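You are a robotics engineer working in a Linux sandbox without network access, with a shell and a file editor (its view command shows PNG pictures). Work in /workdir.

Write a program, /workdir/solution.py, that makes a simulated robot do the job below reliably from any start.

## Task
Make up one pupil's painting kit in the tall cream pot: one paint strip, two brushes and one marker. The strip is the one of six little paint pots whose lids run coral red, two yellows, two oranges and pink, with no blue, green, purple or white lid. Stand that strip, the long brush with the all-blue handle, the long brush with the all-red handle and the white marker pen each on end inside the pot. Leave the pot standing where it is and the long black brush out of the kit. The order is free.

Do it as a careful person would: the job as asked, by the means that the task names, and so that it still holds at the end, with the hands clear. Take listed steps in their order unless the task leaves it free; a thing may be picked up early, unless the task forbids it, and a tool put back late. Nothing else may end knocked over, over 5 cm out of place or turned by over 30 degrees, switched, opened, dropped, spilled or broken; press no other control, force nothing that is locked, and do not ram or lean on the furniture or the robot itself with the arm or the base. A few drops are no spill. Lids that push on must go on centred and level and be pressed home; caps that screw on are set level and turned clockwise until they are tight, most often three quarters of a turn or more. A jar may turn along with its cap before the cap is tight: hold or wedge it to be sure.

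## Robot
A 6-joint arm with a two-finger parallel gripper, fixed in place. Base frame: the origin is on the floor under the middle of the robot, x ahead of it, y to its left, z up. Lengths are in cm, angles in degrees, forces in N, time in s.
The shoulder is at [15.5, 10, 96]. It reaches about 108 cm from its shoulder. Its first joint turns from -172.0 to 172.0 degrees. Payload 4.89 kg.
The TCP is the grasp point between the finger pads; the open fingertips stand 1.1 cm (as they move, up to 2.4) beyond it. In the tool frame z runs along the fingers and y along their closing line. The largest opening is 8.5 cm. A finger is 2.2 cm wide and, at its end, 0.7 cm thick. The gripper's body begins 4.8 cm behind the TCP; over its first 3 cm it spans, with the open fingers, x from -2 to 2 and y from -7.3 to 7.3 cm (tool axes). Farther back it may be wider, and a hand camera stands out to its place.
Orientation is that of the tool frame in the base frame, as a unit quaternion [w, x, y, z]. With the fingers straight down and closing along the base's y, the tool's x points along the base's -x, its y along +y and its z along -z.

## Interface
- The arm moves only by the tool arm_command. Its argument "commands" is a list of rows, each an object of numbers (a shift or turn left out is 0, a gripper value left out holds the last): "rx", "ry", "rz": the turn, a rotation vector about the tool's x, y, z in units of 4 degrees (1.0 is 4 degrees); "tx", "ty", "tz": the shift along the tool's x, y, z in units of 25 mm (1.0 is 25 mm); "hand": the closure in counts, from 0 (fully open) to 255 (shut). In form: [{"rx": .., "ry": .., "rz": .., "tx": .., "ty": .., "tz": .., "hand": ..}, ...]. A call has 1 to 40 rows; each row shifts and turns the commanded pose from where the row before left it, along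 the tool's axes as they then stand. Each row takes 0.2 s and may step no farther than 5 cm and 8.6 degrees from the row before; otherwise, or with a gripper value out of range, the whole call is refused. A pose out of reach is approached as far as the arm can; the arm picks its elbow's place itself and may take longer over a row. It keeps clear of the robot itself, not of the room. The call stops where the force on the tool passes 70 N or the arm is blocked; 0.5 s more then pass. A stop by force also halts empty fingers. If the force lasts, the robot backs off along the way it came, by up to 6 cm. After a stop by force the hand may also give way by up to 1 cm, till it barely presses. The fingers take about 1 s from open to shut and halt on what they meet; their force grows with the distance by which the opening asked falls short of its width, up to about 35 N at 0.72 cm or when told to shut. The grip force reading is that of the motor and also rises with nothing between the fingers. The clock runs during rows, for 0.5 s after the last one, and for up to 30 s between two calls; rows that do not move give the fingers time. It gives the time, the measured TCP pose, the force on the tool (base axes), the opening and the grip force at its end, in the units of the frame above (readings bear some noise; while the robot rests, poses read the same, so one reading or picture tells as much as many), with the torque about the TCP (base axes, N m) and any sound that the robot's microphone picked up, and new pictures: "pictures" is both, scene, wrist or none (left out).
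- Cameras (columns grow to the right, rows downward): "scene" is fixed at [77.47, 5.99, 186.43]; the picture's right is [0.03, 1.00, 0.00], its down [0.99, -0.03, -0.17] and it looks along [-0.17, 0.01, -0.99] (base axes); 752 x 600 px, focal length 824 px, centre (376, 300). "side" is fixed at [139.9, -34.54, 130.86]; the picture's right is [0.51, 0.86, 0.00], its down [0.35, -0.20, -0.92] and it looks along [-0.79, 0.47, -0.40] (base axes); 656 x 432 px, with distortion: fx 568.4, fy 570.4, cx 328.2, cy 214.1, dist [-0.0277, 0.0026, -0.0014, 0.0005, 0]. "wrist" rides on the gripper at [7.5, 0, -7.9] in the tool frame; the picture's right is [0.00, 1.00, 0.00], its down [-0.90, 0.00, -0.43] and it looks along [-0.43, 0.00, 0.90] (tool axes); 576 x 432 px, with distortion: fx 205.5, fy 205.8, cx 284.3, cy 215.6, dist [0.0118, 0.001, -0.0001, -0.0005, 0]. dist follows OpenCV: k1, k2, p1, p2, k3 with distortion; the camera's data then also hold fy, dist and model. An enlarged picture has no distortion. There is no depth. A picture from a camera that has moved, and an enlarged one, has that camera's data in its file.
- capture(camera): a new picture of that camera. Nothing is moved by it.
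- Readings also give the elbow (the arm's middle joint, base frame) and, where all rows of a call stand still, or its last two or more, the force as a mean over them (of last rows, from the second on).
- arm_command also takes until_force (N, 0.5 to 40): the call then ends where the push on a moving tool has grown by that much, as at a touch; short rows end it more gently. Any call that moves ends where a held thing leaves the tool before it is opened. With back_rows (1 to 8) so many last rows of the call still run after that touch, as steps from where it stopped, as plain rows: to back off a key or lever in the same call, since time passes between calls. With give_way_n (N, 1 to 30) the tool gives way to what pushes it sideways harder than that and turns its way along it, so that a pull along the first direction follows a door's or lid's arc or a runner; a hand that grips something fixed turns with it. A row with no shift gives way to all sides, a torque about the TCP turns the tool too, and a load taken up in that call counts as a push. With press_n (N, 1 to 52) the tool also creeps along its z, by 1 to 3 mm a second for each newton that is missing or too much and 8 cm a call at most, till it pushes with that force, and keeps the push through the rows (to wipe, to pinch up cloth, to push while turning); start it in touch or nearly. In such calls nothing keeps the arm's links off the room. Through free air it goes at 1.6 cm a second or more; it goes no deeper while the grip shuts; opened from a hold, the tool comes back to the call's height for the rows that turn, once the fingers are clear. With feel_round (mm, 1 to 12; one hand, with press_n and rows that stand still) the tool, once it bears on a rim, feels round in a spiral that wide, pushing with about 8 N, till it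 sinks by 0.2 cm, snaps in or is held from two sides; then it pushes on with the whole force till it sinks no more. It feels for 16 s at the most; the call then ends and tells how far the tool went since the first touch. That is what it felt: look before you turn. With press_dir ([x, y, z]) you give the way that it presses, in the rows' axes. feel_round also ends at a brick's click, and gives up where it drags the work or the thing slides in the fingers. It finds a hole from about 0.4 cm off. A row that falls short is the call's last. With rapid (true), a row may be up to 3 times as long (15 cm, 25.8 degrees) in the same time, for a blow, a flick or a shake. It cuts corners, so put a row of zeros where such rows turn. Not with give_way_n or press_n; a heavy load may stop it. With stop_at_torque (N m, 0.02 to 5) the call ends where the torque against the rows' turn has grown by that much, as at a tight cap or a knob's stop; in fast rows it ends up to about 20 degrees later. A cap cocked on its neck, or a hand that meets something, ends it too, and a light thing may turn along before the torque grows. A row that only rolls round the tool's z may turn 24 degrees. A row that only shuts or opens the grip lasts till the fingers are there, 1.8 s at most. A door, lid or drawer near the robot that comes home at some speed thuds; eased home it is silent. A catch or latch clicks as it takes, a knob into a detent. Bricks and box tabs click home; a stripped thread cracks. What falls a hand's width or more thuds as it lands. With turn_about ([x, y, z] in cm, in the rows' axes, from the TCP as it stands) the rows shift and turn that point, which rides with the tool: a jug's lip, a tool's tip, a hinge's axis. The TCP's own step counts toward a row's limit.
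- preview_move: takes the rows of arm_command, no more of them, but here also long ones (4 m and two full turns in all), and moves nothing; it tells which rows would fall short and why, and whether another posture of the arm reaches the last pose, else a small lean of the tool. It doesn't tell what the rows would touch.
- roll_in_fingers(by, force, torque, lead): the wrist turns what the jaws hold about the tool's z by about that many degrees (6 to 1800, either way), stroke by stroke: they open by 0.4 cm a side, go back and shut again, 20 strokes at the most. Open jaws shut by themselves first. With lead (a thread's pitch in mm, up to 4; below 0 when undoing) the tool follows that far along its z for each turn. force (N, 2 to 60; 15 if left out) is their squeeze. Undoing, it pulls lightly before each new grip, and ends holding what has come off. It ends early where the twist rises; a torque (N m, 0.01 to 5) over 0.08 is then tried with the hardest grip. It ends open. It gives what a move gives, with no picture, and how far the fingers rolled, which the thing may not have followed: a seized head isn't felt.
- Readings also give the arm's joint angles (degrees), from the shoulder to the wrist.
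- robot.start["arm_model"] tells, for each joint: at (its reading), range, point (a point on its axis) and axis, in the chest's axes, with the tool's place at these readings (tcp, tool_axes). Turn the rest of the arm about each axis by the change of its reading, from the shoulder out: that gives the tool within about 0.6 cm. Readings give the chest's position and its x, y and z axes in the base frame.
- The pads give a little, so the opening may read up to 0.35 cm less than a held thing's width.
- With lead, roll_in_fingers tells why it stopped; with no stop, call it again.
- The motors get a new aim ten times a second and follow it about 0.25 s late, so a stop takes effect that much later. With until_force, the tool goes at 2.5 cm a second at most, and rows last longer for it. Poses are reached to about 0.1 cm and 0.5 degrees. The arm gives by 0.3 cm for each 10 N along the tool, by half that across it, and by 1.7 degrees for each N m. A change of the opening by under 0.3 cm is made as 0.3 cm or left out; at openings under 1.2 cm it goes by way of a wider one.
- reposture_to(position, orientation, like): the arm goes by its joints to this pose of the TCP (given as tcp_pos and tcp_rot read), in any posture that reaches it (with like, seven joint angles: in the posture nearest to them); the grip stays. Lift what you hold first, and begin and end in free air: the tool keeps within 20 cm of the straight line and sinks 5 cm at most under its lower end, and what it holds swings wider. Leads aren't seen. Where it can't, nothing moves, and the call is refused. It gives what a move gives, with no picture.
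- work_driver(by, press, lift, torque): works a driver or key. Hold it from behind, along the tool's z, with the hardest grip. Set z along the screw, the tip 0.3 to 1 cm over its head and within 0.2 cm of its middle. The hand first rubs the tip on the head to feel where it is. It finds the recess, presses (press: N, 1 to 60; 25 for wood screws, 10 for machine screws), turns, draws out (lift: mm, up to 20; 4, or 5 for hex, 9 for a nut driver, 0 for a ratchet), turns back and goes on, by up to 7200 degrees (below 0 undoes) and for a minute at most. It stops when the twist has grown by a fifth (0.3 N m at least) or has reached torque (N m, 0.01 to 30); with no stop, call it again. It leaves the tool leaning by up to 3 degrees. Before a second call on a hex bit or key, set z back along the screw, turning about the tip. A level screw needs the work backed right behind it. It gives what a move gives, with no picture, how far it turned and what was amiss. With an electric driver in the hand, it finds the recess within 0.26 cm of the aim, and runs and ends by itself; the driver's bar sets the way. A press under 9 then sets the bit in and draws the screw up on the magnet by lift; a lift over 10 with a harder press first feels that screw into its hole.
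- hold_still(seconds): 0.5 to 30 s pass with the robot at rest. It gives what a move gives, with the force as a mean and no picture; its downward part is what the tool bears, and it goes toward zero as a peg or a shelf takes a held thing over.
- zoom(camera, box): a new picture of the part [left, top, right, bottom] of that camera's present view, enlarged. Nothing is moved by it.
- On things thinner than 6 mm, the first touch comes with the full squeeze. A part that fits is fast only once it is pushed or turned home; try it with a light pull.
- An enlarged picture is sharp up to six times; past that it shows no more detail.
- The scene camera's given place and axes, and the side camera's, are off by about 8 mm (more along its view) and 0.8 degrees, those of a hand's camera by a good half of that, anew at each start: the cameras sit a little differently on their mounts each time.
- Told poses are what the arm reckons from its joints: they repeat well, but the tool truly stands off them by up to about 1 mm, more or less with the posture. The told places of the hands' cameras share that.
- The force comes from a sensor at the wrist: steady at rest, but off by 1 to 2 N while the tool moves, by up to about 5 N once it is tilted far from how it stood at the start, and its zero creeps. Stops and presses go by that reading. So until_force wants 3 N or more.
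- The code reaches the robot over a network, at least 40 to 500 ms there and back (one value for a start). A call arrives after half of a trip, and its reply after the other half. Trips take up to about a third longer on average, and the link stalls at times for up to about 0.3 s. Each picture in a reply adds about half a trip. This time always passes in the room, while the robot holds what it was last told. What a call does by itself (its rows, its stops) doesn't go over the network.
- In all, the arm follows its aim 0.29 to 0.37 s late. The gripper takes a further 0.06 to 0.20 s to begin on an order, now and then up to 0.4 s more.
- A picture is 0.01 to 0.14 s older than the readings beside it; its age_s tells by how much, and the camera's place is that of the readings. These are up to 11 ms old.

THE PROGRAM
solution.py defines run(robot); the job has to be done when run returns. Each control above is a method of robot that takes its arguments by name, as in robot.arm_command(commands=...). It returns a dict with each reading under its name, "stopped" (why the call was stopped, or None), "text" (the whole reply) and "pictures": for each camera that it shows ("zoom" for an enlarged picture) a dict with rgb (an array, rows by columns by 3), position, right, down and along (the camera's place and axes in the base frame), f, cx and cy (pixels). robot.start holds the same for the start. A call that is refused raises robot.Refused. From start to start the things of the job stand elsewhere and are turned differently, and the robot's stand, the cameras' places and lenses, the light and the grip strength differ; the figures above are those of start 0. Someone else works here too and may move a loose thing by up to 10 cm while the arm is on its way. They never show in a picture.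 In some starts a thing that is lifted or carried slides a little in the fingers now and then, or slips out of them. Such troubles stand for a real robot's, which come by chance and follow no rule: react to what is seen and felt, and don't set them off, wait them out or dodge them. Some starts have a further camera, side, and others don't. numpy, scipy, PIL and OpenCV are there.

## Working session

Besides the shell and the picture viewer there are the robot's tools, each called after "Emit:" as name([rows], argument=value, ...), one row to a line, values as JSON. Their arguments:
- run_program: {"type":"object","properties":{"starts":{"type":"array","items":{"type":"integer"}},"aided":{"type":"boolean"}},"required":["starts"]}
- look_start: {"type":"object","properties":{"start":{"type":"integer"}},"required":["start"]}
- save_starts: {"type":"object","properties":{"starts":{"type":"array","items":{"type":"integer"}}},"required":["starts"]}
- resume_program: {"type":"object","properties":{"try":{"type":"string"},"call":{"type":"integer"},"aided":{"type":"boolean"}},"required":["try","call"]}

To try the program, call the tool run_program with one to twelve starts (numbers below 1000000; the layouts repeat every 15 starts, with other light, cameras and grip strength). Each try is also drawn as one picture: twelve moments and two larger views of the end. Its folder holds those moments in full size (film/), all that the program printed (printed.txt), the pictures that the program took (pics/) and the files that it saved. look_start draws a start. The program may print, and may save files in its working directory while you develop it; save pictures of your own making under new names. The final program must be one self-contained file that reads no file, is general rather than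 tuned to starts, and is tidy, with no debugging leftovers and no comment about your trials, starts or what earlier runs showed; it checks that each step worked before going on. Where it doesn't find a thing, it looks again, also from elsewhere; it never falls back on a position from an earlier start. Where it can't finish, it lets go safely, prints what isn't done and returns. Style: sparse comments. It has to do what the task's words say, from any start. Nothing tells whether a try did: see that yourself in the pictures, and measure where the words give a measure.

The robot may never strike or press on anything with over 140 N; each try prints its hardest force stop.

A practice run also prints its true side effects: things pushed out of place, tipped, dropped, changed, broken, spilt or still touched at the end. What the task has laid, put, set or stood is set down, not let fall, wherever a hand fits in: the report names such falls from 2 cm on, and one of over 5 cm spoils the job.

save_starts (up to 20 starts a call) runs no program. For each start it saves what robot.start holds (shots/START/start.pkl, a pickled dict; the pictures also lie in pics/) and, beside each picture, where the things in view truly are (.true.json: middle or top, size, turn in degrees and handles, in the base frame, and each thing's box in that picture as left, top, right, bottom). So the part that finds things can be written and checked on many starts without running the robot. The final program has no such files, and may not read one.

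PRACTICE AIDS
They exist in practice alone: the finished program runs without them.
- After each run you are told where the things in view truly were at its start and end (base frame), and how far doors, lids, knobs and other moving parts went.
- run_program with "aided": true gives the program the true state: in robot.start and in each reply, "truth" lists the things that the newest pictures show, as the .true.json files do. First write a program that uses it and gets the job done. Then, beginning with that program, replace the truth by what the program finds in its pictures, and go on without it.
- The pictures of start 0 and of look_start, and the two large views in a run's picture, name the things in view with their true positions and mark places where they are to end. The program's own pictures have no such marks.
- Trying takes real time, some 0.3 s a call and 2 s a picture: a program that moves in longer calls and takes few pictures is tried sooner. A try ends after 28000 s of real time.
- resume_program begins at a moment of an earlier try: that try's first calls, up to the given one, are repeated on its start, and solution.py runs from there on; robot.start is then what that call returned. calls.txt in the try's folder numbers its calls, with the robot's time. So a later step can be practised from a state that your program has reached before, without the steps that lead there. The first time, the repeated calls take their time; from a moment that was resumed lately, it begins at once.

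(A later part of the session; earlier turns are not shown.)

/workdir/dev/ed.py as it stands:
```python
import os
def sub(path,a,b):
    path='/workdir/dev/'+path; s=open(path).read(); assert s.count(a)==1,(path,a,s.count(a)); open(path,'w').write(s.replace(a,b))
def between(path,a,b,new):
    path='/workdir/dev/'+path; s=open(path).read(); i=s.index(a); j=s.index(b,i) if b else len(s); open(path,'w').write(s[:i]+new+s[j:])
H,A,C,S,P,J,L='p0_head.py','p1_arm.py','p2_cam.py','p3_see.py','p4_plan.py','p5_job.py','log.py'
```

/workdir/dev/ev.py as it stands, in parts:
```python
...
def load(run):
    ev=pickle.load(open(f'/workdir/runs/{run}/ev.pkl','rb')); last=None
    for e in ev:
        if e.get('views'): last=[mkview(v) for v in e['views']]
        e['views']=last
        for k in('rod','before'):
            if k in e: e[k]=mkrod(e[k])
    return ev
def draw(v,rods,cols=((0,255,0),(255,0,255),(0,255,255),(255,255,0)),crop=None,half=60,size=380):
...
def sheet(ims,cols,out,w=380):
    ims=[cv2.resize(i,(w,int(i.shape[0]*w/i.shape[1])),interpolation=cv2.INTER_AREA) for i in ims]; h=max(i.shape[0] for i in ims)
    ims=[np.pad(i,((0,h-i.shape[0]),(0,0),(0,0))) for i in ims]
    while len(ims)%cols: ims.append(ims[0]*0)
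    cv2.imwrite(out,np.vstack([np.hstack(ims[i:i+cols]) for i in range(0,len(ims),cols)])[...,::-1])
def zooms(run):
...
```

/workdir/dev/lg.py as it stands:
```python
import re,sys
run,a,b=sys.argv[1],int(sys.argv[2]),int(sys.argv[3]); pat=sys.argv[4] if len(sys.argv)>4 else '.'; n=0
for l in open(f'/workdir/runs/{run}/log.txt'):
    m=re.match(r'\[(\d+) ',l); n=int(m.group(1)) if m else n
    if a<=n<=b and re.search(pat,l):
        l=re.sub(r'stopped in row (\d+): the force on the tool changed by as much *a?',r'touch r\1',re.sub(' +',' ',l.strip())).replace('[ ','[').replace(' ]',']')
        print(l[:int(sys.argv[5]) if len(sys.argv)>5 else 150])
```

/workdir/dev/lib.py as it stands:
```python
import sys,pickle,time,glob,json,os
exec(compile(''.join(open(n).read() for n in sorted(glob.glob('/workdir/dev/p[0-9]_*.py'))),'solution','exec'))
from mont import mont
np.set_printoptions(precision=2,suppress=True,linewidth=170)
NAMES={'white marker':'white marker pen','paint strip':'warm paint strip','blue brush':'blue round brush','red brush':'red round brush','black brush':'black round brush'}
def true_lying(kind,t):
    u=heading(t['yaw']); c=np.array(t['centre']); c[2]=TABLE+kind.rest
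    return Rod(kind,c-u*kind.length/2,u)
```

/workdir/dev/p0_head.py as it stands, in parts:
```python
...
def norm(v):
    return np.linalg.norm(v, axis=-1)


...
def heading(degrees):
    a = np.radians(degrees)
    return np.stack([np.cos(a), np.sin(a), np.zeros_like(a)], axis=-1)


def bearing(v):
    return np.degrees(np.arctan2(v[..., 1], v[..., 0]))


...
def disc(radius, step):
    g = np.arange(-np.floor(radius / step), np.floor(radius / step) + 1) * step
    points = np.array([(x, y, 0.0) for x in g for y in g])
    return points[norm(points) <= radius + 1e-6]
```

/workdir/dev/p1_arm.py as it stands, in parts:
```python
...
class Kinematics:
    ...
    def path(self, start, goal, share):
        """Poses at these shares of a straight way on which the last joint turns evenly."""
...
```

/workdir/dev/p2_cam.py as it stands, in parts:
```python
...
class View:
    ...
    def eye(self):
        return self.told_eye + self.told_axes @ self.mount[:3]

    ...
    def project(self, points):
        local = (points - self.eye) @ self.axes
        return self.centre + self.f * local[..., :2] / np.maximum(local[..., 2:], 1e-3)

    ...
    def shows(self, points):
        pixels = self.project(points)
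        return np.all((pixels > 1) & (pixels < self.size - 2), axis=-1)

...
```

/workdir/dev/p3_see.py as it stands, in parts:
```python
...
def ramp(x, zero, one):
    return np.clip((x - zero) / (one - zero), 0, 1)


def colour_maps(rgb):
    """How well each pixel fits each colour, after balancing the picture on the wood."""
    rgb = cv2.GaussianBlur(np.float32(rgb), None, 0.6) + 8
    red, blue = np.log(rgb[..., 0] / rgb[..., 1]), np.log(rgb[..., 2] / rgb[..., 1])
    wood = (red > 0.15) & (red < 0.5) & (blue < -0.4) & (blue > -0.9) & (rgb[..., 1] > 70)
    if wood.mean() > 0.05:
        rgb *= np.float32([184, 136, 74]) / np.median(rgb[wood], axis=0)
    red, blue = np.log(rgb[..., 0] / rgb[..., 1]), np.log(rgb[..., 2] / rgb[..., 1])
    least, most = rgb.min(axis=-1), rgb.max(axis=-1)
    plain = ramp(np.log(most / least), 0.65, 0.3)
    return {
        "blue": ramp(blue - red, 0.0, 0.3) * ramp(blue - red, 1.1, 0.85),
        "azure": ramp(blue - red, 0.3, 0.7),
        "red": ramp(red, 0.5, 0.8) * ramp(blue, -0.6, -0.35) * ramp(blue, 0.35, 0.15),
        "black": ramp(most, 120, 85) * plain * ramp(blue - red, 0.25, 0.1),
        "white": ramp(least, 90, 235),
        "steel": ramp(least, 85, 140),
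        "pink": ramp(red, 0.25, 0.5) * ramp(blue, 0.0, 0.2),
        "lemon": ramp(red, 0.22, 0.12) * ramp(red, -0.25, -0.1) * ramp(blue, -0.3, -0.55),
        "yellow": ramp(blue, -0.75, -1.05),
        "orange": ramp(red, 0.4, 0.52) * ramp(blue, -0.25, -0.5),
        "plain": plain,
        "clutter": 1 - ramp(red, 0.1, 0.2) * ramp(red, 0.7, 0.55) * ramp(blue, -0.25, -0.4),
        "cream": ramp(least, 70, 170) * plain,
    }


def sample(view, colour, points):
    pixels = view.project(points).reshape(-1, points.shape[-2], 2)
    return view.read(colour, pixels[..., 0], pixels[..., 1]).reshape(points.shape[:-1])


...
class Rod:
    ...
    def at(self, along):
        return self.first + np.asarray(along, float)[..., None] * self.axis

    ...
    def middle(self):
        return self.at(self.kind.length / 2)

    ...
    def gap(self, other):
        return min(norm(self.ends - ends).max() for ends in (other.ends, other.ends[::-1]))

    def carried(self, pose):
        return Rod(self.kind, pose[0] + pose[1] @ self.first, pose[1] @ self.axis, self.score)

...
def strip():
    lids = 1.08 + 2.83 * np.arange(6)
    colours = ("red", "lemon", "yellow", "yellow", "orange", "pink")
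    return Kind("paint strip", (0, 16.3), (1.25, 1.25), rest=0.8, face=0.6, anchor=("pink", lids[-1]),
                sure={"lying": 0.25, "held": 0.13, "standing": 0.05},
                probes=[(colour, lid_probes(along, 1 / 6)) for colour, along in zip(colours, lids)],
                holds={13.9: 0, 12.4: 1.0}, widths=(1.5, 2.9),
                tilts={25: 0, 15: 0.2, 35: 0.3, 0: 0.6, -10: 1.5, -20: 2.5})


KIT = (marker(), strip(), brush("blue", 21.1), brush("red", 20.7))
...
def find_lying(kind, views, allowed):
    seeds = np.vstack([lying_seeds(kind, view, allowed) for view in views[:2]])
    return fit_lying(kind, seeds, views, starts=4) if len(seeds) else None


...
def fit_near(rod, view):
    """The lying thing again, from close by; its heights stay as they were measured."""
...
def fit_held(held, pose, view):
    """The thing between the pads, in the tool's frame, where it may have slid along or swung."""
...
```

Emit:
run_program(starts=[13,14,15,18,24,26], aided=true)

```text
start 13: the program ran to its end; ended at 403 s after 178 calls; force stops 0; side effects: none; picture: runs/012_start13/film.png
truly, at the start (base frame, cm): warm paint strip middle [75.3, -13.1, 75.8], turned 85.0 degrees; brush pot middle [66.8, 6.6, 80.0], turned 41.0 degrees; blue round brush middle [78.1, 31.5, 75.5], turned -130.0 degrees; red round brush middle [71.6, 43.6, 75.5], turned 36.0 degrees; white marker pen middle [70.8, -32.6, 75.7], turned -74.0 degrees; index card middle [45.3, 39.6, 75.1], turned -135.0 degrees; rubber stamp middle [58.0, 41.0, 78.9], turned -45.0 degrees; sponge middle [53.7, 28.3, 76.6]; ink pad middle [57.9, 53.8, 75.7], turned -135.0 degrees; ink pad lid middle [63.2, 48.5, 75.9], turned to 175.0 degrees (shut 0.0, open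 175.0); black round brush middle [72.1, 37.0, 75.5], turned -130.0 degrees; craft dryer plug middle [67.9, 65.8, 82.5], turned 45.0 degrees
truly, at the end (base frame, cm): warm paint strip middle [68.0, 7.2, 83.3], turned 56.0 degrees; brush pot middle [66.8, 6.6, 80.0], turned 41.0 degrees; blue round brush middle [66.8, 4.0, 84.9], turned -72.0 degrees; red round brush middle [65.9, 3.9, 85.3], turned -60.0 degrees; white marker pen middle [66.7, 8.5, 82.6], turned -86.0 degrees; pink paint lid middle [69.6, 8.5, 90.1], turned to -0.0 degrees (shut 0.0, open 150.0); orange paint lid middle [69.0, 7.6, 87.5], turned to -0.0 degrees (shut 0.0, open 150.0); amber paint lid middle [68.4, 6.8, 84.8], turned to 0.0 degrees (shut 0.0, open 150.0); yellow paint lid middle [67.8, 5.9, 82.2], turned to -0.0 degrees (shut 0.0, open 150.0); lemon paint lid middle [67.2, 5.1, 79.6], turned to -0.0 degrees (shut 0.0, open 150.0); coral paint lid middle [66.7, 4.2, 76.9], turned to -0.0 degrees (shut 0.0, open 150.0); leaf canvas block middle [83.4, 11.3, 75.8], turned -47.0 degrees; green jar lid middle [92.6, -10.6, 80.6], turned 0.0 degrees; green paint jar middle [92.6, -10.6, 78.0], turned 0.0 degrees; yellow jar lid middle [100.6, -4.4, 80.6], turned 9.0 degrees
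truly, parts that move: ink pad lid turns from 0 (shut) to 175 (open) degrees: 175 at the start, 175 to 175 on the way, 175 at the end; pink paint lid turns from 0 (shut) to 150 (open) degrees: -0 at the start, -0 to 0.1 on the way, -0 at the end; orange paint lid turns from 0 (shut) to 150 (open) degrees: -0 at the start, -0 to -0 on the way, -0 at the end; amber paint lid turns from 0 (shut) to 150 (open) degrees: -0 at the start, -0 to -0 on the way, 0 at the end; yellow paint lid turns from 0 (shut) to 150 (open) degrees: -0 at the start, -0 to -0 on the way, -0 at the end; lemon paint lid turns from 0 (shut) to 150 (open) degrees: -0 at the start, -0 to -0 on the way, -0 at the end; coral paint lid turns from 0 (shut) to 150 (open) degrees: -0 at the start, -0 to -0 on the way, -0 at the end; dryer switch slides from 0 (shut) to 14 (open) mm: 0 at the start, 0 to 0 on the way, 0 at the end
the kit stands in the pot
 cpu 74

start 14: the program ran to its end; ended at 314 s after 174 calls; force stops 0; side effects: none; picture: runs/012_start14/film.png
truly, at the start (base frame, cm): warm paint strip middle [84.5, -8.0, 75.8], turned -163.0 degrees; brush pot middle [74.5, 8.4, 80.0], turned 3.0 degrees; blue round brush middle [87.8, 28.7, 75.5], turned 45.0 degrees; red round brush middle [82.2, 34.2, 75.5], turned -130.0 degrees; white marker pen middle [78.9, -32.2, 75.7], turned -22.0 degrees
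truly, at the end (base frame, cm): warm paint strip middle [73.1, 7.6, 83.5], turned -114.0 degrees; brush pot middle [74.5, 8.4, 80.0], turned 3.0 degrees; blue round brush middle [75.5, 5.9, 85.0], turned -90.0 degrees; red round brush middle [76.2, 6.2, 85.3], turned -99.0 degrees; white marker pen middle [74.4, 6.4, 82.6], turned 81.0 degrees; pink paint lid middle [72.2, 6.8, 90.5], turned to -0.0 degrees (shut 0.0, open 150.0); orange paint lid middle [72.5, 7.5, 87.8], turned to -0.0 degrees (shut 0.0, open 150.0); amber paint lid middle [72.8, 8.2, 85.0], turned to 0.0 degrees (shut 0.0, open 150.0); yellow paint lid middle [73.1, 8.9, 82.3], turned to -0.0 degrees (shut 0.0, open 150.0); lemon paint lid middle [73.4, 9.5, 79.6], turned to -0.0 degrees (shut 0.0, open 150.0); coral paint lid middle [73.7, 10.2, 76.8], turned to -0.0 degrees (shut 0.0, open 150.0); leaf canvas block middle [90.5, 11.3, 75.8], turned -47.0 degrees; green jar lid middle [99.7, -10.6, 80.6], turned 0.0 degrees; green paint jar middle [99.7, -10.6, 78.0], turned 0.0 degrees; yellow jar lid middle [107.6, -4.4, 80.6], turned 9.0 degrees; sponge middle [60.8, 28.3, 76.6]
truly, parts that move: lemon paint lid turns from 0 (shut) to 150 (open) degrees: -0 at the start, -0 to -0 on the way, -0 at the end; coral paint lid turns from 0 (shut) to 150 (open) degrees: -0 at the start, -0 to -0 on the way, -0 at the end; yellow paint lid turns from 0 (shut) to 150 (open) degrees: -0 at the start, -0 to -0 on the way, -0 at the end; amber paint lid turns from 0 (shut) to 150 (open) degrees: -0 at the start, -0 to -0 on the way, 0 at the end; orange paint lid turns from 0 (shut) to 150 (open) degrees: -0 at the start, -0 to 0.1 on the way, -0 at the end; pink paint lid turns from 0 (shut) to 150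 (open) degrees: -0 at the start, -0 to -0 on the way, -0 at the end; ink pad lid turns from 0 (shut) to 175 (open) degrees: 175 at the start, 175 to 175 on the way, 175 at the end
the kit stands in the pot
 cpu 72

start 15: the program ran to its end; ended at 332 s after 173 calls; force stops 0; side effects: none; picture: runs/012_start15/film.png
truly, at the start (base frame, cm): warm paint strip middle [64.1, -19.0, 75.8], turned -65.0 degrees; brush pot middle [66.7, 13.4, 80.0], turned 99.0 degrees; blue round brush middle [85.2, 31.5, 75.5], turned -130.0 degrees; red round brush middle [82.2, 34.2, 75.5], turned -130.0 degrees; white marker pen middle [74.0, -11.1, 75.7], turned -118.0 degrees; coral paint lid middle [61.1, -12.6, 76.7], turned to -0.0 degrees (shut 0.0, open 150.0); lemon paint lid middle [62.3, -15.2, 76.7], turned to -0.0 degrees (shut 0.0, open 150.0); sponge middle [60.8, 28.3, 76.6]; yellow paint lid middle [63.5, -17.8, 76.7], turned to -0.0 degrees (shut 0.0, open 150.0); amber paint lid middle [64.7, -20.3, 76.7], turned to -0.0 degrees (shut 0.0, open 150.0)
truly, at the end (base frame, cm): warm paint strip middle [68.2, 13.8, 83.3], turned 37.0 degrees; brush pot middle [66.7, 13.4, 80.0], turned 98.0 degrees; blue round brush middle [69.4, 12.8, 85.4], turned 29.0 degrees; red round brush middle [65.3, 11.3, 84.9], turned -100.0 degrees; white marker pen middle [66.6, 15.5, 82.6], turned -59.0 degrees; pink paint lid middle [69.3, 15.4, 90.2], turned to -0.0 degrees (shut 0.0, open 150.0); orange paint lid middle [68.5, 14.8, 87.5], turned to -0.0 degrees (shut 0.0, open 150.0); amber paint lid middle [67.7, 14.2, 84.8], turned to -0.0 degrees (shut 0.0, open 150.0); yellow paint lid middle [66.9, 13.6, 82.2], turned to -0.0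 degrees (shut 0.0, open 150.0); lemon paint lid middle [66.1, 13.0, 79.5], turned to -0.0 degrees (shut 0.0, open 150.0); coral paint lid middle [65.3, 12.4, 76.9], turned to -0.0 degrees (shut 0.0, open 150.0); sponge middle [60.8, 28.3, 76.6]; leaf canvas block middle [90.5, 11.3, 75.8], turned -47.0 degrees; black round brush middle [79.1, 37.0, 75.5], turned -130.0 degrees
truly, parts that move: coral paint lid turns from 0 (shut) to 150 (open) degrees: -0 at the start, -0 to -0 on the way, -0 at the end; lemon paint lid turns from 0 (shut) to 150 (open) degrees: -0 at the start, -0 to -0 on the way, -0 at the end; yellow paint lid turns from 0 (shut) to 150 (open) degrees: -0 at the start, -0 to -0 on the way, -0 at the end; amber paint lid turns from 0 (shut) to 150 (open) degrees: -0 at the start, -0 to -0 on the way, -0 at the end; orange paint lid turns from 0 (shut) to 150 (open) degrees: -0 at the start, -0 to 0.1 on the way, -0 at the end; pink paint lid turns from 0 (shut) to 150 (open) degrees: -0 at the start, -0 to -0 on the way, -0 at the end; ink pad lid turns from 0 (shut) to 175 (open) degrees: 175 at the start, 175 to 175 on the way, 175 at the end
the kit stands in the pot
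 cpu 74

start 18: the program ran to its end; ended at 311 s after 181 calls; force stops 0; side effects: none; picture: runs/012_start18/film.png
truly, at the start (base frame, cm): warm paint strip middle [65.3, -15.6, 75.8], turned -137.0 degrees; brush pot middle [70.0, 6.5, 80.0], turned 163.0 degrees; blue round brush middle [78.1, 31.5, 75.5], turned -130.0 degrees; red round brush middle [80.9, 26.7, 75.5], turned 39.0 degrees; white marker pen middle [79.6, -16.4, 75.7], turned -135.0 degrees; sponge middle [53.7, 28.3, 76.6]; coral paint lid middle [70.4, -10.8, 76.7], turned to -0.0 degrees (shut 0.0, open 150.0); lemon paint lid middle [68.3, -12.7, 76.7], turned to -0.0 degrees (shut 0.0, open 150.0); yellow paint lid middle [66.3, -14.6, 76.7], turned to -0.0 degrees (shut 0.0, open 150.0); amber paint lid middle [64.2, -16.5, 76.7], turned to -0.0 degrees (shut 0.0, open 150.0); orange paint lid middle [62.1, -18.4, 76.7], turned to -0.0 degrees (shut 0.0, open 150.0); leaf canvas block middle [83.4, 11.3, 75.8], turned -47.0 degrees; pink paint lid middle [60.0, -20.4, 76.7], turned to -0.0 degrees (shut 0.0, open 150.0); rubber stamp middle [58.0, 41.0, 78.9], turned -45.0 degrees
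truly, at the end (base frame, cm): warm paint strip middle [71.7, 6.5, 83.4], turned -45.0 degrees; brush pot middle [70.0, 6.6, 80.0], turned 164.0 degrees; blue round brush middle [71.1, 9.2, 85.3], turned 28.0 degrees; red round brush middle [69.4, 9.1, 84.8], turned 79.0 degrees; white marker pen middle [69.8, 4.7, 82.6], turned -103.0 degrees; pink paint lid middle [72.9, 6.1, 90.4], turned to -0.0 degrees (shut 0.0, open 150.0); orange paint lid middle [72.4, 6.6, 87.7], turned to -0.0 degrees (shut 0.0, open 150.0); amber paint lid middle [71.9, 7.1, 85.0], turned to -0.0 degrees (shut 0.0, open 150.0); yellow paint lid middle [71.3, 7.7, 82.3], turned to -0.0 degrees (shut 0.0, open 150.0); lemon paint lid middle [70.8, 8.2, 79.5], turned to -0.0 degrees (shut 0.0, open 150.0); coral paint lid middle [70.3, 8.7, 76.8], turned to -0.0 degrees (shut 0.0, open 150.0); leaf canvas block middle [83.4, 11.3, 75.8], turned -47.0 degrees; green jar lid middle [92.6, -10.6, 80.6], turned 0.0 degrees; yellow jar lid middle [100.6, -4.4, 80.6], turned 9.0 degrees; green paint jar middle [92.6, -10.6, 78.0], turned 0.0 degrees; yellow paint jar middle [100.6, -4.4, 78.0], turned 9.0 degrees
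truly, parts that move: coral paint lid turns from 0 (shut) to 150 (open) degrees: -0 at the start, -0 to -0 on the way, -0 at the end; lemon paint lid turns from 0 (shut) to 150 (open) degrees: -0 at the start, -0 to -0 on the way, -0 at the end; yellow paint lid turns from 0 (shut) to 150 (open) degrees: -0 at the start, -0 to -0 on the way, -0 at the end; amber paint lid turns from 0 (shut) to 150 (open) degrees: -0 at the start, -0 to -0 on the way, -0 at the end; orange paint lid turns from 0 (shut) to 150 (open) degrees: -0 at the start, -0 to 0.1 on the way, -0 at the end; pink paint lid turns from 0 (shut) to 150 (open) degrees: -0 at the start, -0 to -0 on the way, -0 at the end; ink pad lid turns from 0 (shut) to 175 (open) degrees: 175 at the start, 175 to 175 on the way, 175 at the end
the kit stands in the pot
 cpu 76

start 24: the program ran to its end; ended at 558 s after 334 calls; force stops 0; side effects: none; picture: runs/012_start24/film.png
truly, at the start (base frame, cm): warm paint strip middle [65.8, -6.6, 75.8], turned 46.0 degrees; brush pot middle [68.4, 7.2, 80.0], turned 87.0 degrees; blue round brush middle [78.1, 31.5, 75.5], turned -130.0 degrees; red round brush middle [76.5, 47.7, 75.5], turned 48.0 degrees; white marker pen middle [86.3, -33.0, 75.7], turned -95.0 degrees; sponge middle [53.7, 28.3, 76.6]; rubber stamp middle [58.0, 41.0, 78.9], turned -45.0 degrees; index card middle [45.3, 39.6, 75.1], turned -135.0 degrees
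truly, at the end (base frame, cm): warm paint strip middle [63.0, -4.7, 76.0], turned 41.0 degrees; brush pot middle [68.4, 7.2, 80.0], turned 87.0 degrees; blue round brush middle [69.0, 4.7, 84.9], turned -65.0 degrees; red round brush middle [70.2, 8.9, 84.7], turned 58.0 degrees; white marker pen middle [68.5, 9.1, 82.6], turned -86.0 degrees; pink paint lid middle [67.8, 0.6, 76.2], turned to 0.0 degrees (shut 0.0, open 150.0); orange paint lid middle [65.7, -1.2, 76.2], turned to 0.0 degrees (shut 0.0, open 150.0); amber paint lid middle [63.5, -3.1, 76.2], turned to 0.0 degrees (shut 0.0, open 150.0); leaf canvas block middle [83.4, 11.3, 75.8], turned -47.0 degrees; yellow paint lid middle [61.4, -4.9, 76.2], turned to 0.0 degrees (shut 0.0, open 150.0); lemon paint lid middle [59.2, -6.7, 76.2], turned to 0.0 degrees (shut 0.0, open 150.0); green jar lid middle [92.6, -10.6, 80.6], turned 0.0 degrees; coral paint lid middle [57.1, -8.6, 76.2], turned to 0.0 degrees (shut 0.0, open 150.0); green paint jar middle [92.6, -10.6, 78.0], turned 0.0 degrees; yellow jar lid middle [100.6, -4.4, 80.6], turned 9.0 degrees; yellow paint jar middle [100.6, -4.4, 78.0], turned 9.0 degrees
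truly, parts that move: pink paint lid turns from 0 (shut) to 150 (open) degrees: -0 at the start, -0 to -0 on the way, 0 at the end; orange paint lid turns from 0 (shut) to 150 (open) degrees: -0 at the start, -0 to -0 on the way, 0 at the end; amber paint lid turns from 0 (shut) to 150 (open) degrees: -0 at the start, -0 to -0 on the way, 0 at the end; yellow paint lid turns from 0 (shut) to 150 (open) degrees: -0 at the start, -0 to -0 on the way, 0 at the end; lemon paint lid turns from 0 (shut) to 150 (open) degrees: -0 at the start, -0 to -0 on the way, 0 at the end; coral paint lid turns from 0 (shut) to 150 (open) degrees: -0 at the start, -0 to -0 on the way, 0 at the end; ink pad lid turns from 0 (shut) to 175 (open) degrees: 175 at the start, 175 to 175 on the way, 175 at the end; dryer switch slides from 0 (shut) to 14 (open) mm: 0 at the start, 0 to 0 on the way, 0 at the end
paint strip: it slipped out of the fingers
paint strip: it was not found
paint strip: it was not found
paint strip: it was not found
paint strip: it was not found
not done, not standing in the pot: paint strip
 cpu 102

start 26: the program ran to its end; ended at 347 s after 172 calls; force stops 0; side effects: none; picture: runs/012_start26/film.png
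truly, at the start (base frame, cm): warm paint strip middle [47.3, -3.5, 75.8], turned 58.0 degrees; brush pot middle [64.3, 16.3, 80.0], turned -37.0 degrees; blue round brush middle [81.7, 27.9, 75.5], turned -130.0 degrees; red round brush middle [78.6, 30.7, 75.5], turned -130.0 degrees; white marker pen middle [85.5, -36.4, 75.7], turned 59.0 degrees; sponge middle [57.3, 24.7, 76.6]; index card middle [48.8, 36.1, 75.1], turned -135.0 degrees; pink paint lid middle [51.1, 2.5, 76.7], turned to -0.0 degrees (shut 0.0, open 150.0); orange paint lid middle [49.6, 0.1, 76.7], turned to -0.0 degrees (shut 0.0, open 150.0); rubber stamp middle [61.5, 37.5, 78.9], turned -45.0 degrees; amber paint lid middle [48.1, -2.3, 76.7], turned to -0.0 degrees (shut 0.0, open 150.0); yellow paint lid middle [46.6, -4.7, 76.7], turned to -0.0 degrees (shut 0.0, open 150.0); lemon paint lid middle [45.1, -7.1, 76.7], turned to -0.0 degrees (shut 0.0, open 150.0); coral paint lid middle [43.6, -9.5, 76.7], turned to -0.0 degrees (shut 0.0, open 150.0)
truly, at the end (base frame, cm): warm paint strip middle [62.7, 16.2, 83.3], turned 39.0 degrees; brush pot middle [64.3, 16.3, 80.0], turned -37.0 degrees; blue round brush middle [64.4, 13.5, 85.2], turned -122.0 degrees; red round brush middle [67.0, 17.3, 85.2], turned 29.0 degrees; white marker pen middle [63.3, 14.3, 82.6], turned 111.0 degrees; coral paint lid middle [61.3, 15.5, 90.3], turned to -0.0 degrees (shut 0.0, open 150.0); lemon paint lid middle [62.1, 16.1, 87.6], turned to -0.0 degrees (shut 0.0, open 150.0); yellow paint lid middle [62.8, 16.7, 85.0], turned to -0.0 degrees (shut 0.0, open 150.0); amber paint lid middle [63.5, 17.3, 82.3], turned to -0.0 degrees (shut 0.0, open 150.0); orange paint lid middle [64.3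, 17.9, 79.6], turned to -0.0 degrees (shut 0.0, open 150.0); pink paint lid middle [65.0, 18.4, 77.0], turned to -0.0 degrees (shut 0.0, open 150.0); sponge middle [57.3, 24.7, 76.6]; leaf canvas block middle [87.0, 7.8, 75.8], turned -47.0 degrees; black round brush middle [75.6, 33.5, 75.5], turned -130.0 degrees; rubber stamp middle [61.5, 37.5, 78.9], turned -45.0 degrees
truly, parts that move: pink paint lid turns from 0 (shut) to 150 (open) degrees: -0 at the start, -0 to -0 on the way, -0 at the end; orange paint lid turns from 0 (shut) to 150 (open) degrees: -0 at the start, -0 to -0 on the way, -0 at the end; amber paint lid turns from 0 (shut) to 150 (open) degrees: -0 at the start, -0 to -0 on the way, -0 at the end; yellow paint lid turns from 0 (shut) to 150 (open) degrees: -0 at the start, -0 to -0 on the way, -0 at the end; lemon paint lid turns from 0 (shut) to 150 (open) degrees: -0 at the start, -0 to 0.3 on the way, -0 at the end; coral paint lid turns from 0 (shut) to 150 (open) degrees: -0 at the start, -0 to -0 on the way, -0 at the end; ink pad lid turns from 0 (shut) to 175 (open) degrees: 175 at the start, 175 to 175 on the way, 175 at the end
the kit stands in the pot
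 cpu 74
```

```bash
cd /workdir; python3 dev/lg.py 012_start24 68 125 '.' 175 | head -32; cd dev; cat > /tmp/a.py <<'E'
import sys; sys.path.insert(0,'/workdir/dev')
from ev import *
z=zooms('012_start24'); print([n for n in z.calls if 70<n<130])
ns=[n for n in z.calls if 72<n<125]; ims=[]
for n in ns:
    v=z(n)
    if v.shows(np.array([63,-4.7,76.])): ims.append(draw(v,[],crop=np.array([63,-4.7,76.]),half=v.f*12/(v.eye[2]-76),size=330)); cv2.putText(ims[-1],str(n),(5,20),0,.7,(255,255,255),2)
sheet(ims[:10],5,'/workdir/v/a.png',w=330)
E
python3 /tmp/a.py
```

```text
[69 129s] near paint strip mid [65.92 -6.48 75.81] az 45 el 0 low 75.8 sc 0.79 | err [0.12 0.12 0.01] yaw 46.0 tilt 0 z [75.0, 76.6] gap 0.08
[72 132s] stop: touch r10[61.5, -10.87, 77.48] [-0.1, 0.4, 0.9] 4.13
[74 136s] width 2.57 [61.51, -10.87, 77.68] [-36. 29. 0. 122. 155. 66. 100.]
[75 137s] stop: stopped in row 6: the held thing left the tool; the commande [61.49, -10.85, 88.39] [0.2, 0.1, -0.7] 0.0
paint strip: it slipped out of the fingers
[83 150s] pot [68.45 7.28] 1.36 err [0.05 0.08] [1.29, 1.35, 1.31, 1.47]
[83 150s] stand white marker mid [68.37 9.02 82.56] az 104 el 78 low 75.7 sc 0.26 | err [0.07 -0.08 -0.04] yaw -78.0 tilt 80 z [75.5, 89.7]
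[83 150s] stand paint strip mid [67.42 6.19 83.4] az -105 el 67 low 75.9 sc 0.02 | err [4.42 10.89 7.4] yaw 41.0 tilt 83 z [74.9, 77.1]
[88 158s] lying 1 paint strip mid [63.23 -4.77 75.8] az 39 el 0 low 75.8 sc 0.19 | err [0.23 -0.07 -0.2] yaw 41.0 tilt 83 z [74.9, 77.1]
[94 168s] lying 3 paint strip mid [63.17 -4.67 75.76] az 40 el 0 low 75.7 sc 0.16 | err [0.17 0.03 -0.24] yaw 41.0 tilt 83 z [74.9, 77.1]
[100 173s] lying 1 paint strip mid [63.17 -4.66 75.8] az 41 el 0 low 75.8 sc 0.19 | err [0.17 0.04 -0.2] yaw 41.0 tilt 83 z [74.9, 77.1]
[102 173s] lying 1 paint strip mid [63.05 -4.78 75.8] az 40 el 0 low 75.8 sc 0.16 | err [0.05 -0.08 -0.2] yaw 41.0 tilt 83 z [74.9, 77.1]
[108 184s] lying 1 paint strip mid [63.09 -4.58 75.79] az 41 el 0 low 75.8 sc 0.16 | err [0.09 0.12 -0.21] yaw 41.0 tilt 83 z [74.9, 77.1]
paint strip: it was not found
[77, 79, 81, 83, 84, 86, 87, 88, 90, 92, 94, 95, 96, 98, 99, 100, 101, 102, 104, 106, 108, 110, 112, 114, 116, 118, 120, 122, 124, 126, 127, 129]
```

View /workdir/v/a.png

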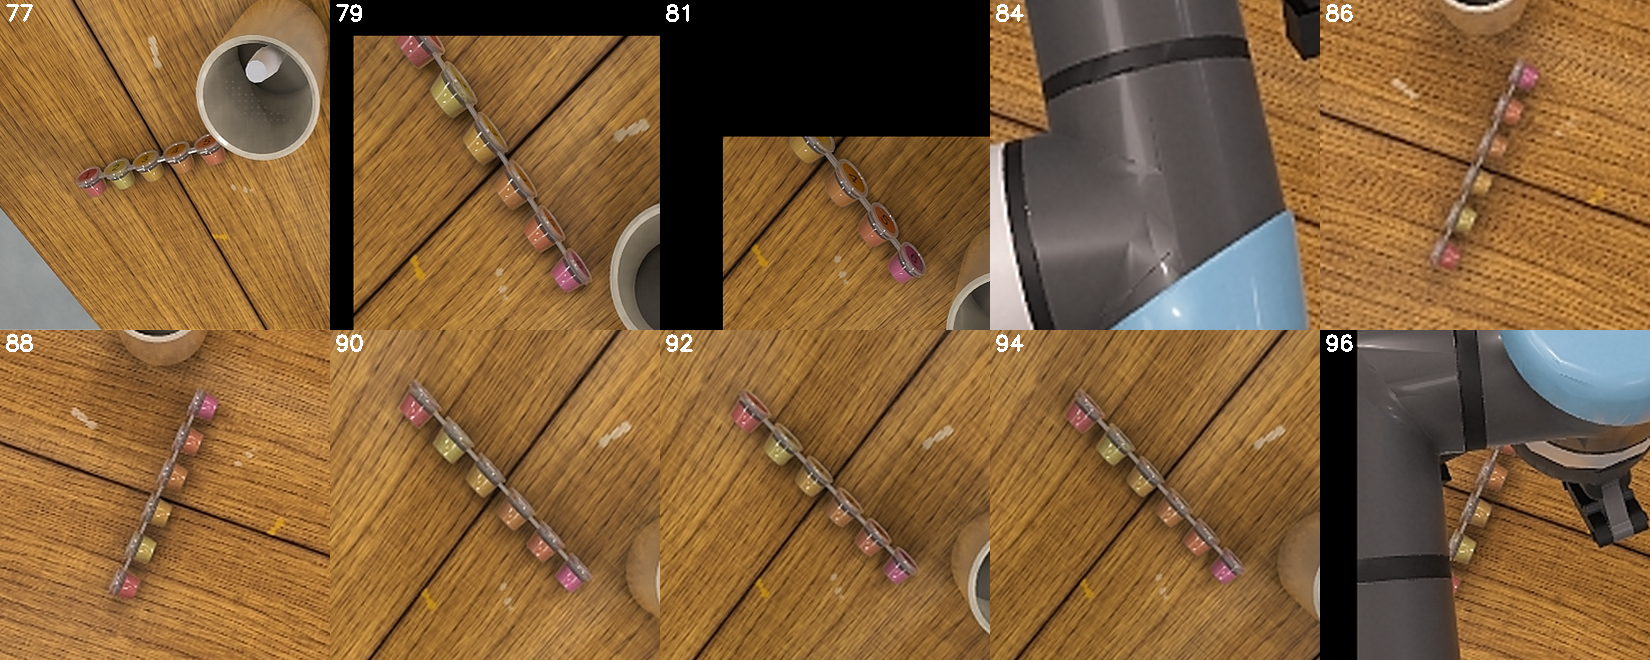

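```bash
cd /workdir/dev; cat > /tmp/a.py <<'E'
import sys; sys.path.insert(0,'/workdir/dev')
from ev import *
def bal(v):
    rgb = cv2.GaussianBlur(np.float32(v.rgb), None, 0.6) + 8
    red, blue = np.log(rgb[..., 0] / rgb[..., 1]), np.log(rgb[..., 2] / rgb[..., 1])
    wood = (red > 0.15) & (red < 0.5) & (blue < -0.4) & (blue > -0.9) & (rgb[..., 1] > 70)
    rgb *= np.float32([184, 136, 74]) / np.median(rgb[wood], axis=0)
    return np.log(rgb[..., 0] / rgb[..., 1]), np.log(rgb[..., 2] / rgb[..., 1]),rgb[...,1],wood
k=KIT[1]; lids=1.08+2.83*np.arange(6)
def show(v,r,off,tag):
    R,B,G,w=bal(v); s=''
    for a in lids:
        P=v.project(r.at(a)+off+disc(.3,.15)).round().astype(int); P=np.clip(P,0,v.size-1)
        s+=f'({np.median(R[P[:,1],P[:,0]]):.2f},{np.median(B[P[:,1],P[:,0]]):.2f},{np.median(G[P[:,1],P[:,0]]):.0f}) '
    print(tag,s,'wood',np.percentile(R[w],[5,95]),np.percentile(B[w],[5,95]))
z=zooms('012_start24'); r=Rod(k,np.array([63.17,-4.67,75.9])-8.15*heading(41),heading(41))
for n in (86,88,90,92,94): show(z(n),r,heading(-49)*.1,n)
ims=[]
for run in ['012_start13','012_start14','012_start15','012_start18','012_start26','011_start7','011_start8','011_start12']:
    for e in load(run):
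        if e['what']=='held' and e['rod'].kind is k:
            r=e['rod'].carried(e['pose']); show(e['views'][0],r,0,f"{run[-2:]} {r.score:.2f}"); ims.append(draw(e['views'][0],[r],crop=r.middle,half=230,size=330))
sheet(ims[:10],5,'/workdir/v/a.png',w=330)
E
python3 /tmp/a.py; grep -h "held\b" ../runs/012_*/log.txt | grep -v stop | sed 's/.*held \([a-z]*\) .* sc \([0-9.-]*\) | err \(\[[^]]*\]\).*gap/\1 \2 \3/' | tr -s ' ' | tr '\n' ';'
```

```text
86 (0.48,-0.01,128) (0.07,-0.39,199) (0.18,-0.46,183) (0.27,-0.31,158) (0.38,-0.21,149) (0.47,0.21,136)  wood [0.25 0.35] [-0.76 -0.43]
88 (0.54,-0.02,121) (0.09,-0.50,191) (0.20,-0.53,172) (0.32,-0.40,149) (0.41,-0.25,140) (0.51,0.22,128)  wood [0.26 0.36] [-0.76 -0.46]
90 (0.48,-0.00,128) (0.07,-0.42,187) (0.19,-0.51,165) (0.30,-0.35,151) (0.38,-0.21,138) (0.51,0.24,128)  wood [0.26 0.35] [-0.74 -0.46]
92 (0.52,-0.01,125) (0.07,-0.44,189) (0.18,-0.45,170) (0.30,-0.34,146) (0.36,-0.18,141) (0.44,0.19,126)  wood [0.26 0.35] [-0.74 -0.47]
94 (0.46,-0.00,131) (0.07,-0.43,187) (0.17,-0.43,177) (0.30,-0.35,151) (0.39,-0.23,144) (0.48,0.21,136)  wood [0.26 0.35] [-0.75 -0.47]
13 0.13 (0.26,-0.04,149) (0.05,-0.18,181) (0.05,-0.04,134) (0.13,-0.07,142) (0.00,0.04,55) (0.50,0.27,138)  wood [0.25 0.34] [-0.72 -0.46]
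13 0.18 (0.38,-0.07,117) (0.08,-0.38,171) (0.17,-0.43,151) (0.27,-0.32,132) (0.03,-0.05,58) (0.48,0.16,122)  wood [0.27 0.34] [-0.72 -0.51]
14 0.25 (0.12,-0.06,111) (0.06,-0.12,123) (0.09,-0.09,123) (0.09,-0.07,127) (0.02,-0.02,76) (0.11,-0.02,128)  wood [0.26 0.35] [-0.73 -0.49]
15 0.23 (0.46,-0.00,143) (0.07,-0.48,203) (0.18,-0.47,188) (0.28,-0.34,167) (0.35,-0.17,116) (0.44,0.21,132)  wood [0.26 0.36] [-0.74 -0.47]
18 0.19 (0.11,-0.01,139) (0.04,-0.07,120) (0.08,-0.08,128) (0.16,-0.12,117) (0.03,-0.02,52) (0.51,0.24,118)  wood [0.26 0.34] [-0.71 -0.5 ]
18 0.15 (0.50,-0.04,115) (0.06,-0.49,181) (0.20,-0.50,161) (0.31,-0.38,145) (0.00,-0.01,75) (0.55,0.25,132)  wood [0.26 0.34] [-0.75 -0.49]
26 0.14 (0.34,0.02,101) (0.01,0.03,60) (0.14,-0.24,152) (0.25,-0.22,142) (0.33,-0.16,132) (0.42,0.18,116)  wood [0.26 0.34] [-0.7 -0.5]
t7 0.32 (0.60,-0.02,117) (0.09,-0.49,175) (0.21,-0.58,157) (0.34,-0.46,136) (0.47,-0.34,123) (0.63,0.27,107)  wood [0.27 0.35] [-0.73 -0.48]
t8 0.25 (0.46,0.00,107) (0.07,-0.42,167) (0.20,-0.45,145) (0.30,-0.30,126) (0.32,-0.12,104) (0.56,0.29,122)  wood [0.26 0.35] [-0.74 -0.47]
12 0.17 (0.47,0.01,109) (0.07,-0.41,163) (0.19,-0.38,144) (0.24,-0.17,115) (0.22,-0.03,105) (0.45,0.23,122)  wood [0.26 0.35] [-0.73 -0.49]
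white 0.72 [0.02 0.12 0.03] 0.14;paint 0.13 [-0.08 -0.36 0.21] 0.96;paint 0.18 [ 0.06 -0.16 -0.11] 0.1;blue 0.73 [ 0.07 -0.14 0.09] 0.05;red 0.76 [ 0.22 -0.23 0.03] 0.08;white 0.68 [ 0.18 0.21 -0.13] 0.16;paint 0.25 [-0.02 0.2 -0.16] 0.04;blue 0.60 [-0.21 0.12 0.26] 0.23;red 0.65 [-0.03 -0.03 -0.27] 0.04;white 0.78 [-0.01 0.12 0.08] 0.03;paint 0.23 [ 0.19 -0.09 0.16] 0.07;blue 0.80 [0.24 0.25 0.11] 0.13;red 0.82 [ 0.09 -0.06 0.14] 0.43;white 0.73 [-0.06 -0.06 -0.03] 0.77;paint 0.19 [-0. 0.08 0.06] 0.03;paint 0.15 [ 0.08 -0.22 -0.01] 0.59;blue 0.86 [-0.1 -0.09 0.04] 0.12;red 0.78 [0.18 0.24 0. ] 0.28;white 0.70 [-0.1 0.17 -0.07] 0.33;blue 0.76 [ 0.19 0.02 -0.02] 0.3;red 0.74 [0.01 0.11 0.11] 0.21;white 0.55 [-0.04 0.05 0.08] 0.0;paint 0.14 [0.08 0.03 0.11] 0.04;blue 0.75 [-0.23 -0.12 -0.04] 0.17;red 0.80 [-0.22 0.04 0.02] 0.28;
```

View /workdir/v/a.png

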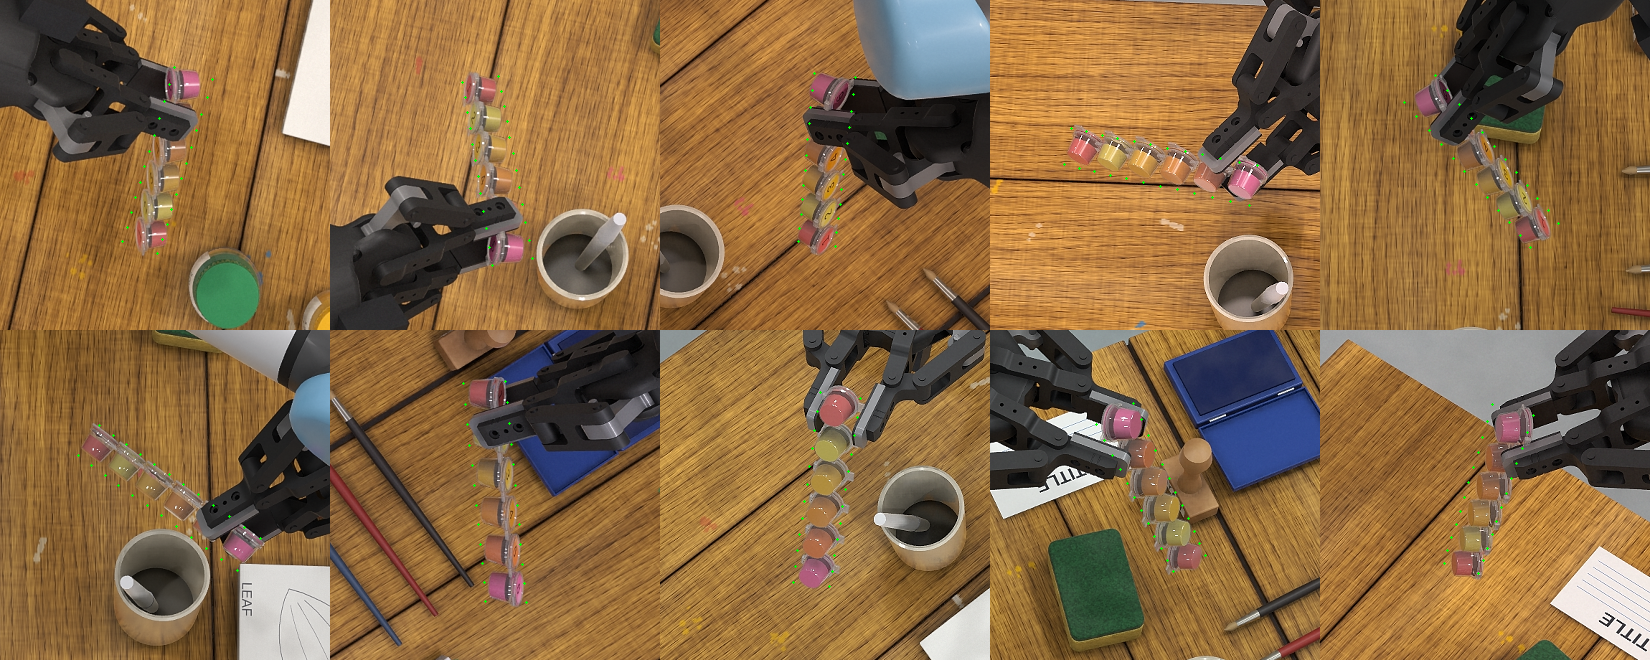

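```bash
cd /workdir/dev; cat t_scene.py; python3 - <<'E'
from ed import *
between(S,"    return {\n        \"blue\"","def sample(",'''    scarlet = ramp(red, 0.5, 0.8) * ramp(blue, -0.6, -0.35) * ramp(blue, 0.35, 0.15)

    def or_cup(lid, cup_red, cup_blue):
        """A paint shows paler through its cup than on its lid."""
        return np.maximum(lid, ramp(np.hypot(red - cup_red, 0.6 * (blue - cup_blue)), 0.13, 0.06))

    return {
        "blue": ramp(blue - red, 0.0, 0.3) * ramp(blue - red, 1.1, 0.85),
        "azure": ramp(blue - red, 0.3, 0.7),
        "red": scarlet,
        "black": ramp(most, 120, 85) * plain * ramp(blue - red, 0.25, 0.1),
        "white": ramp(least, 90, 235),
        "steel": ramp(least, 85, 140),
        "coral": or_cup(scarlet, 0.52, -0.02),
        "lemon": ramp(red, 0.2, 0.1) * ramp(red, -0.25, -0.1) * ramp(blue, -0.25, -0.42),
        "yellow": or_cup(ramp(blue, -0.75, -1.05), 0.16, -0.46),
        "amber": or_cup(ramp(blue, -0.75, -1.05), 0.3, -0.3),
        "orange": or_cup(ramp(red, 0.4, 0.52) * ramp(blue, -0.25, -0.5), 0.39, -0.21),
        "pink": ramp(red, 0.25, 0.45) * ramp(blue, 0.0, 0.2),
        "plain": plain,
        "clutter": 1 - ramp(red, 0.1, 0.2) * ramp(red, 0.7, 0.55) * ramp(blue, -0.25, -0.4),
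        "cream": ramp(least, 70, 170) * plain,
    }


''')
sub(S,'colours = ("red", "lemon", "yellow", "yellow", "orange", "pink")','colours = ("coral", "lemon", "yellow", "amber", "orange", "pink")')
sub(S,"widths=(1.5, 2.9)","widths=(1.2, 2.9)")
E
cat > /tmp/a.py <<'E'
import sys; sys.path.insert(0,'/workdir/dev')
from ev import *
k=KIT[1]
z=zooms('012_start24'); al=lambda p:p[...,0]>0
for ns in ([86],[88],[100],[90,92,94]):
    r=find_lying(k,[z(n) for n in ns],al); print(ns,r.middle,bearing(r.axis).round(),round(r.score,2))
# false candidates: every search view of the failed run, away from the strip
F=[]
for n in [n for n in z.calls if 84<=n<=132]:
    r=find_lying(k,[z(n)],lambda p:(norm(p[...,:2]-[63,-4.7])>12)&(norm(p[...,:2]-[15,10])<108))
    if r and norm(r.middle[:2]-[63,-4.7])>6: F.append((round(r.score,2),n,r.middle[:2].round().tolist()))
print(sorted(F)[-5:])
for run in ['012_start13','012_start14','012_start15','012_start18','012_start26']:
    o=run
    for e in load(run):
        if e['rod'].kind is k and e['what']=='held':
            r=fit_held(e['before'],e['pose'],e['views'][0]).carried(e['pose']); o+=f" held {r.score:.2f} {r.middle-e['truth'][NAMES[k.name]]['centre']}"
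        if e['rod'].kind is k and e['what']=='near':
            r=fit_near(e['before'],e['views'][0]); o+=f" near {r.score:.2f} {r.gap(e['rod']):.2f}"
    print(o)
E
python3 /tmp/a.py; ONLY=strip python3 t_stand.py 012_start{13,14,15,18,24,26}
```

```text
from lib import *
for i in sorted(int(d) for d in os.listdir('shots'))[int(sys.argv[1]):int(sys.argv[2])]:
    s=pickle.load(open(f'shots/{i}/start.pkl','rb'))
    T={t['name']:t for t in json.load(open(f'shots/{i}/pics/000_scene.true.json'))['things']}
    v=View(s['pictures']['scene'],np.zeros(6)); t0=time.time()
    ok=lambda p: norm(p[...,:2]-[6,0])<112
    out=[]
    for k in KIT:
        r=find_lying(k,[v],ok); t=true_lying(k,T[NAMES[k.name]])
        r2=find_lying(k,[v],lambda p: ok(p)&((norm(p-r.middle)>13)|(norm(np.cross(p-r.middle,r.axis))>2.5)))
        out.append(f"{k.name[:3]} {r.gap(t):4.1f} {'+' if r.axis@t.axis>0 else '-'} {r.score:.2f}/{r2.score if r2 else 0:.2f}")
    S=pot_seeds(v); c,sc=find_pot([v],S); tp=np.array(T['brush pot']['centre'])
    S2=S[norm(S[:,:2]-tp[:2])>6]; c2,sc2=find_pot([v],S2)
    print(i,' | '.join(out),f"| pot {norm(c[:2]-tp[:2]):.1f} {sc:.2f}/{sc2:.2f} {len(S)} t={time.time()-t0:.0f}")
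[86] [63.27 -4.85 75.78] 39.0 0.56
[88] [63.29 -4.87 75.78] 39.0 0.58
[100] [63.28 -4.88 75.79] 39.0 0.57
[90, 92, 94] [63.29 -4.9  75.72] 41.0 0.55
[(np.float64(0.07), 88, [38.0, 12.0]), (np.float64(0.07), 131, [38.0, 12.0]), (np.float64(0.09), 100, [38.0, 12.0])]
012_start13 near 0.88 0.13 near 0.89 0.11 held 0.44 [ 0.13 -0.02  0.1 ] held 0.32 [ 0.04 -0.19 -0.09]
012_start14 near 0.83 0.20 near 0.86 0.19 held 0.37 [-0.    0.24 -0.14]
012_start15 near 0.73 0.21 near 0.79 0.10 held 0.53 [0.06 0.22 0.36]
012_start18 near 0.89 0.15 near 0.88 0.05 held 0.39 [-0.02  0.04  0.03] held 0.51 [ 0.08 -0.23 -0.01]
012_start26 near 0.74 0.17 near 0.83 0.13 held 0.39 [0.07 0.03 0.11]
paint strip present [0.21 0.23 0.23 0.23] absent [0.04 0.04 0.05 0.09] err med [ 1.8   0.95  0.38 -0.22] max [3.29 1.22 0.88 0.46] 1.9s [('t14', 92), ('t14', 135), ('t14', 174), ('t15', 92), ('t15', 132), ('t15', 173)]
```

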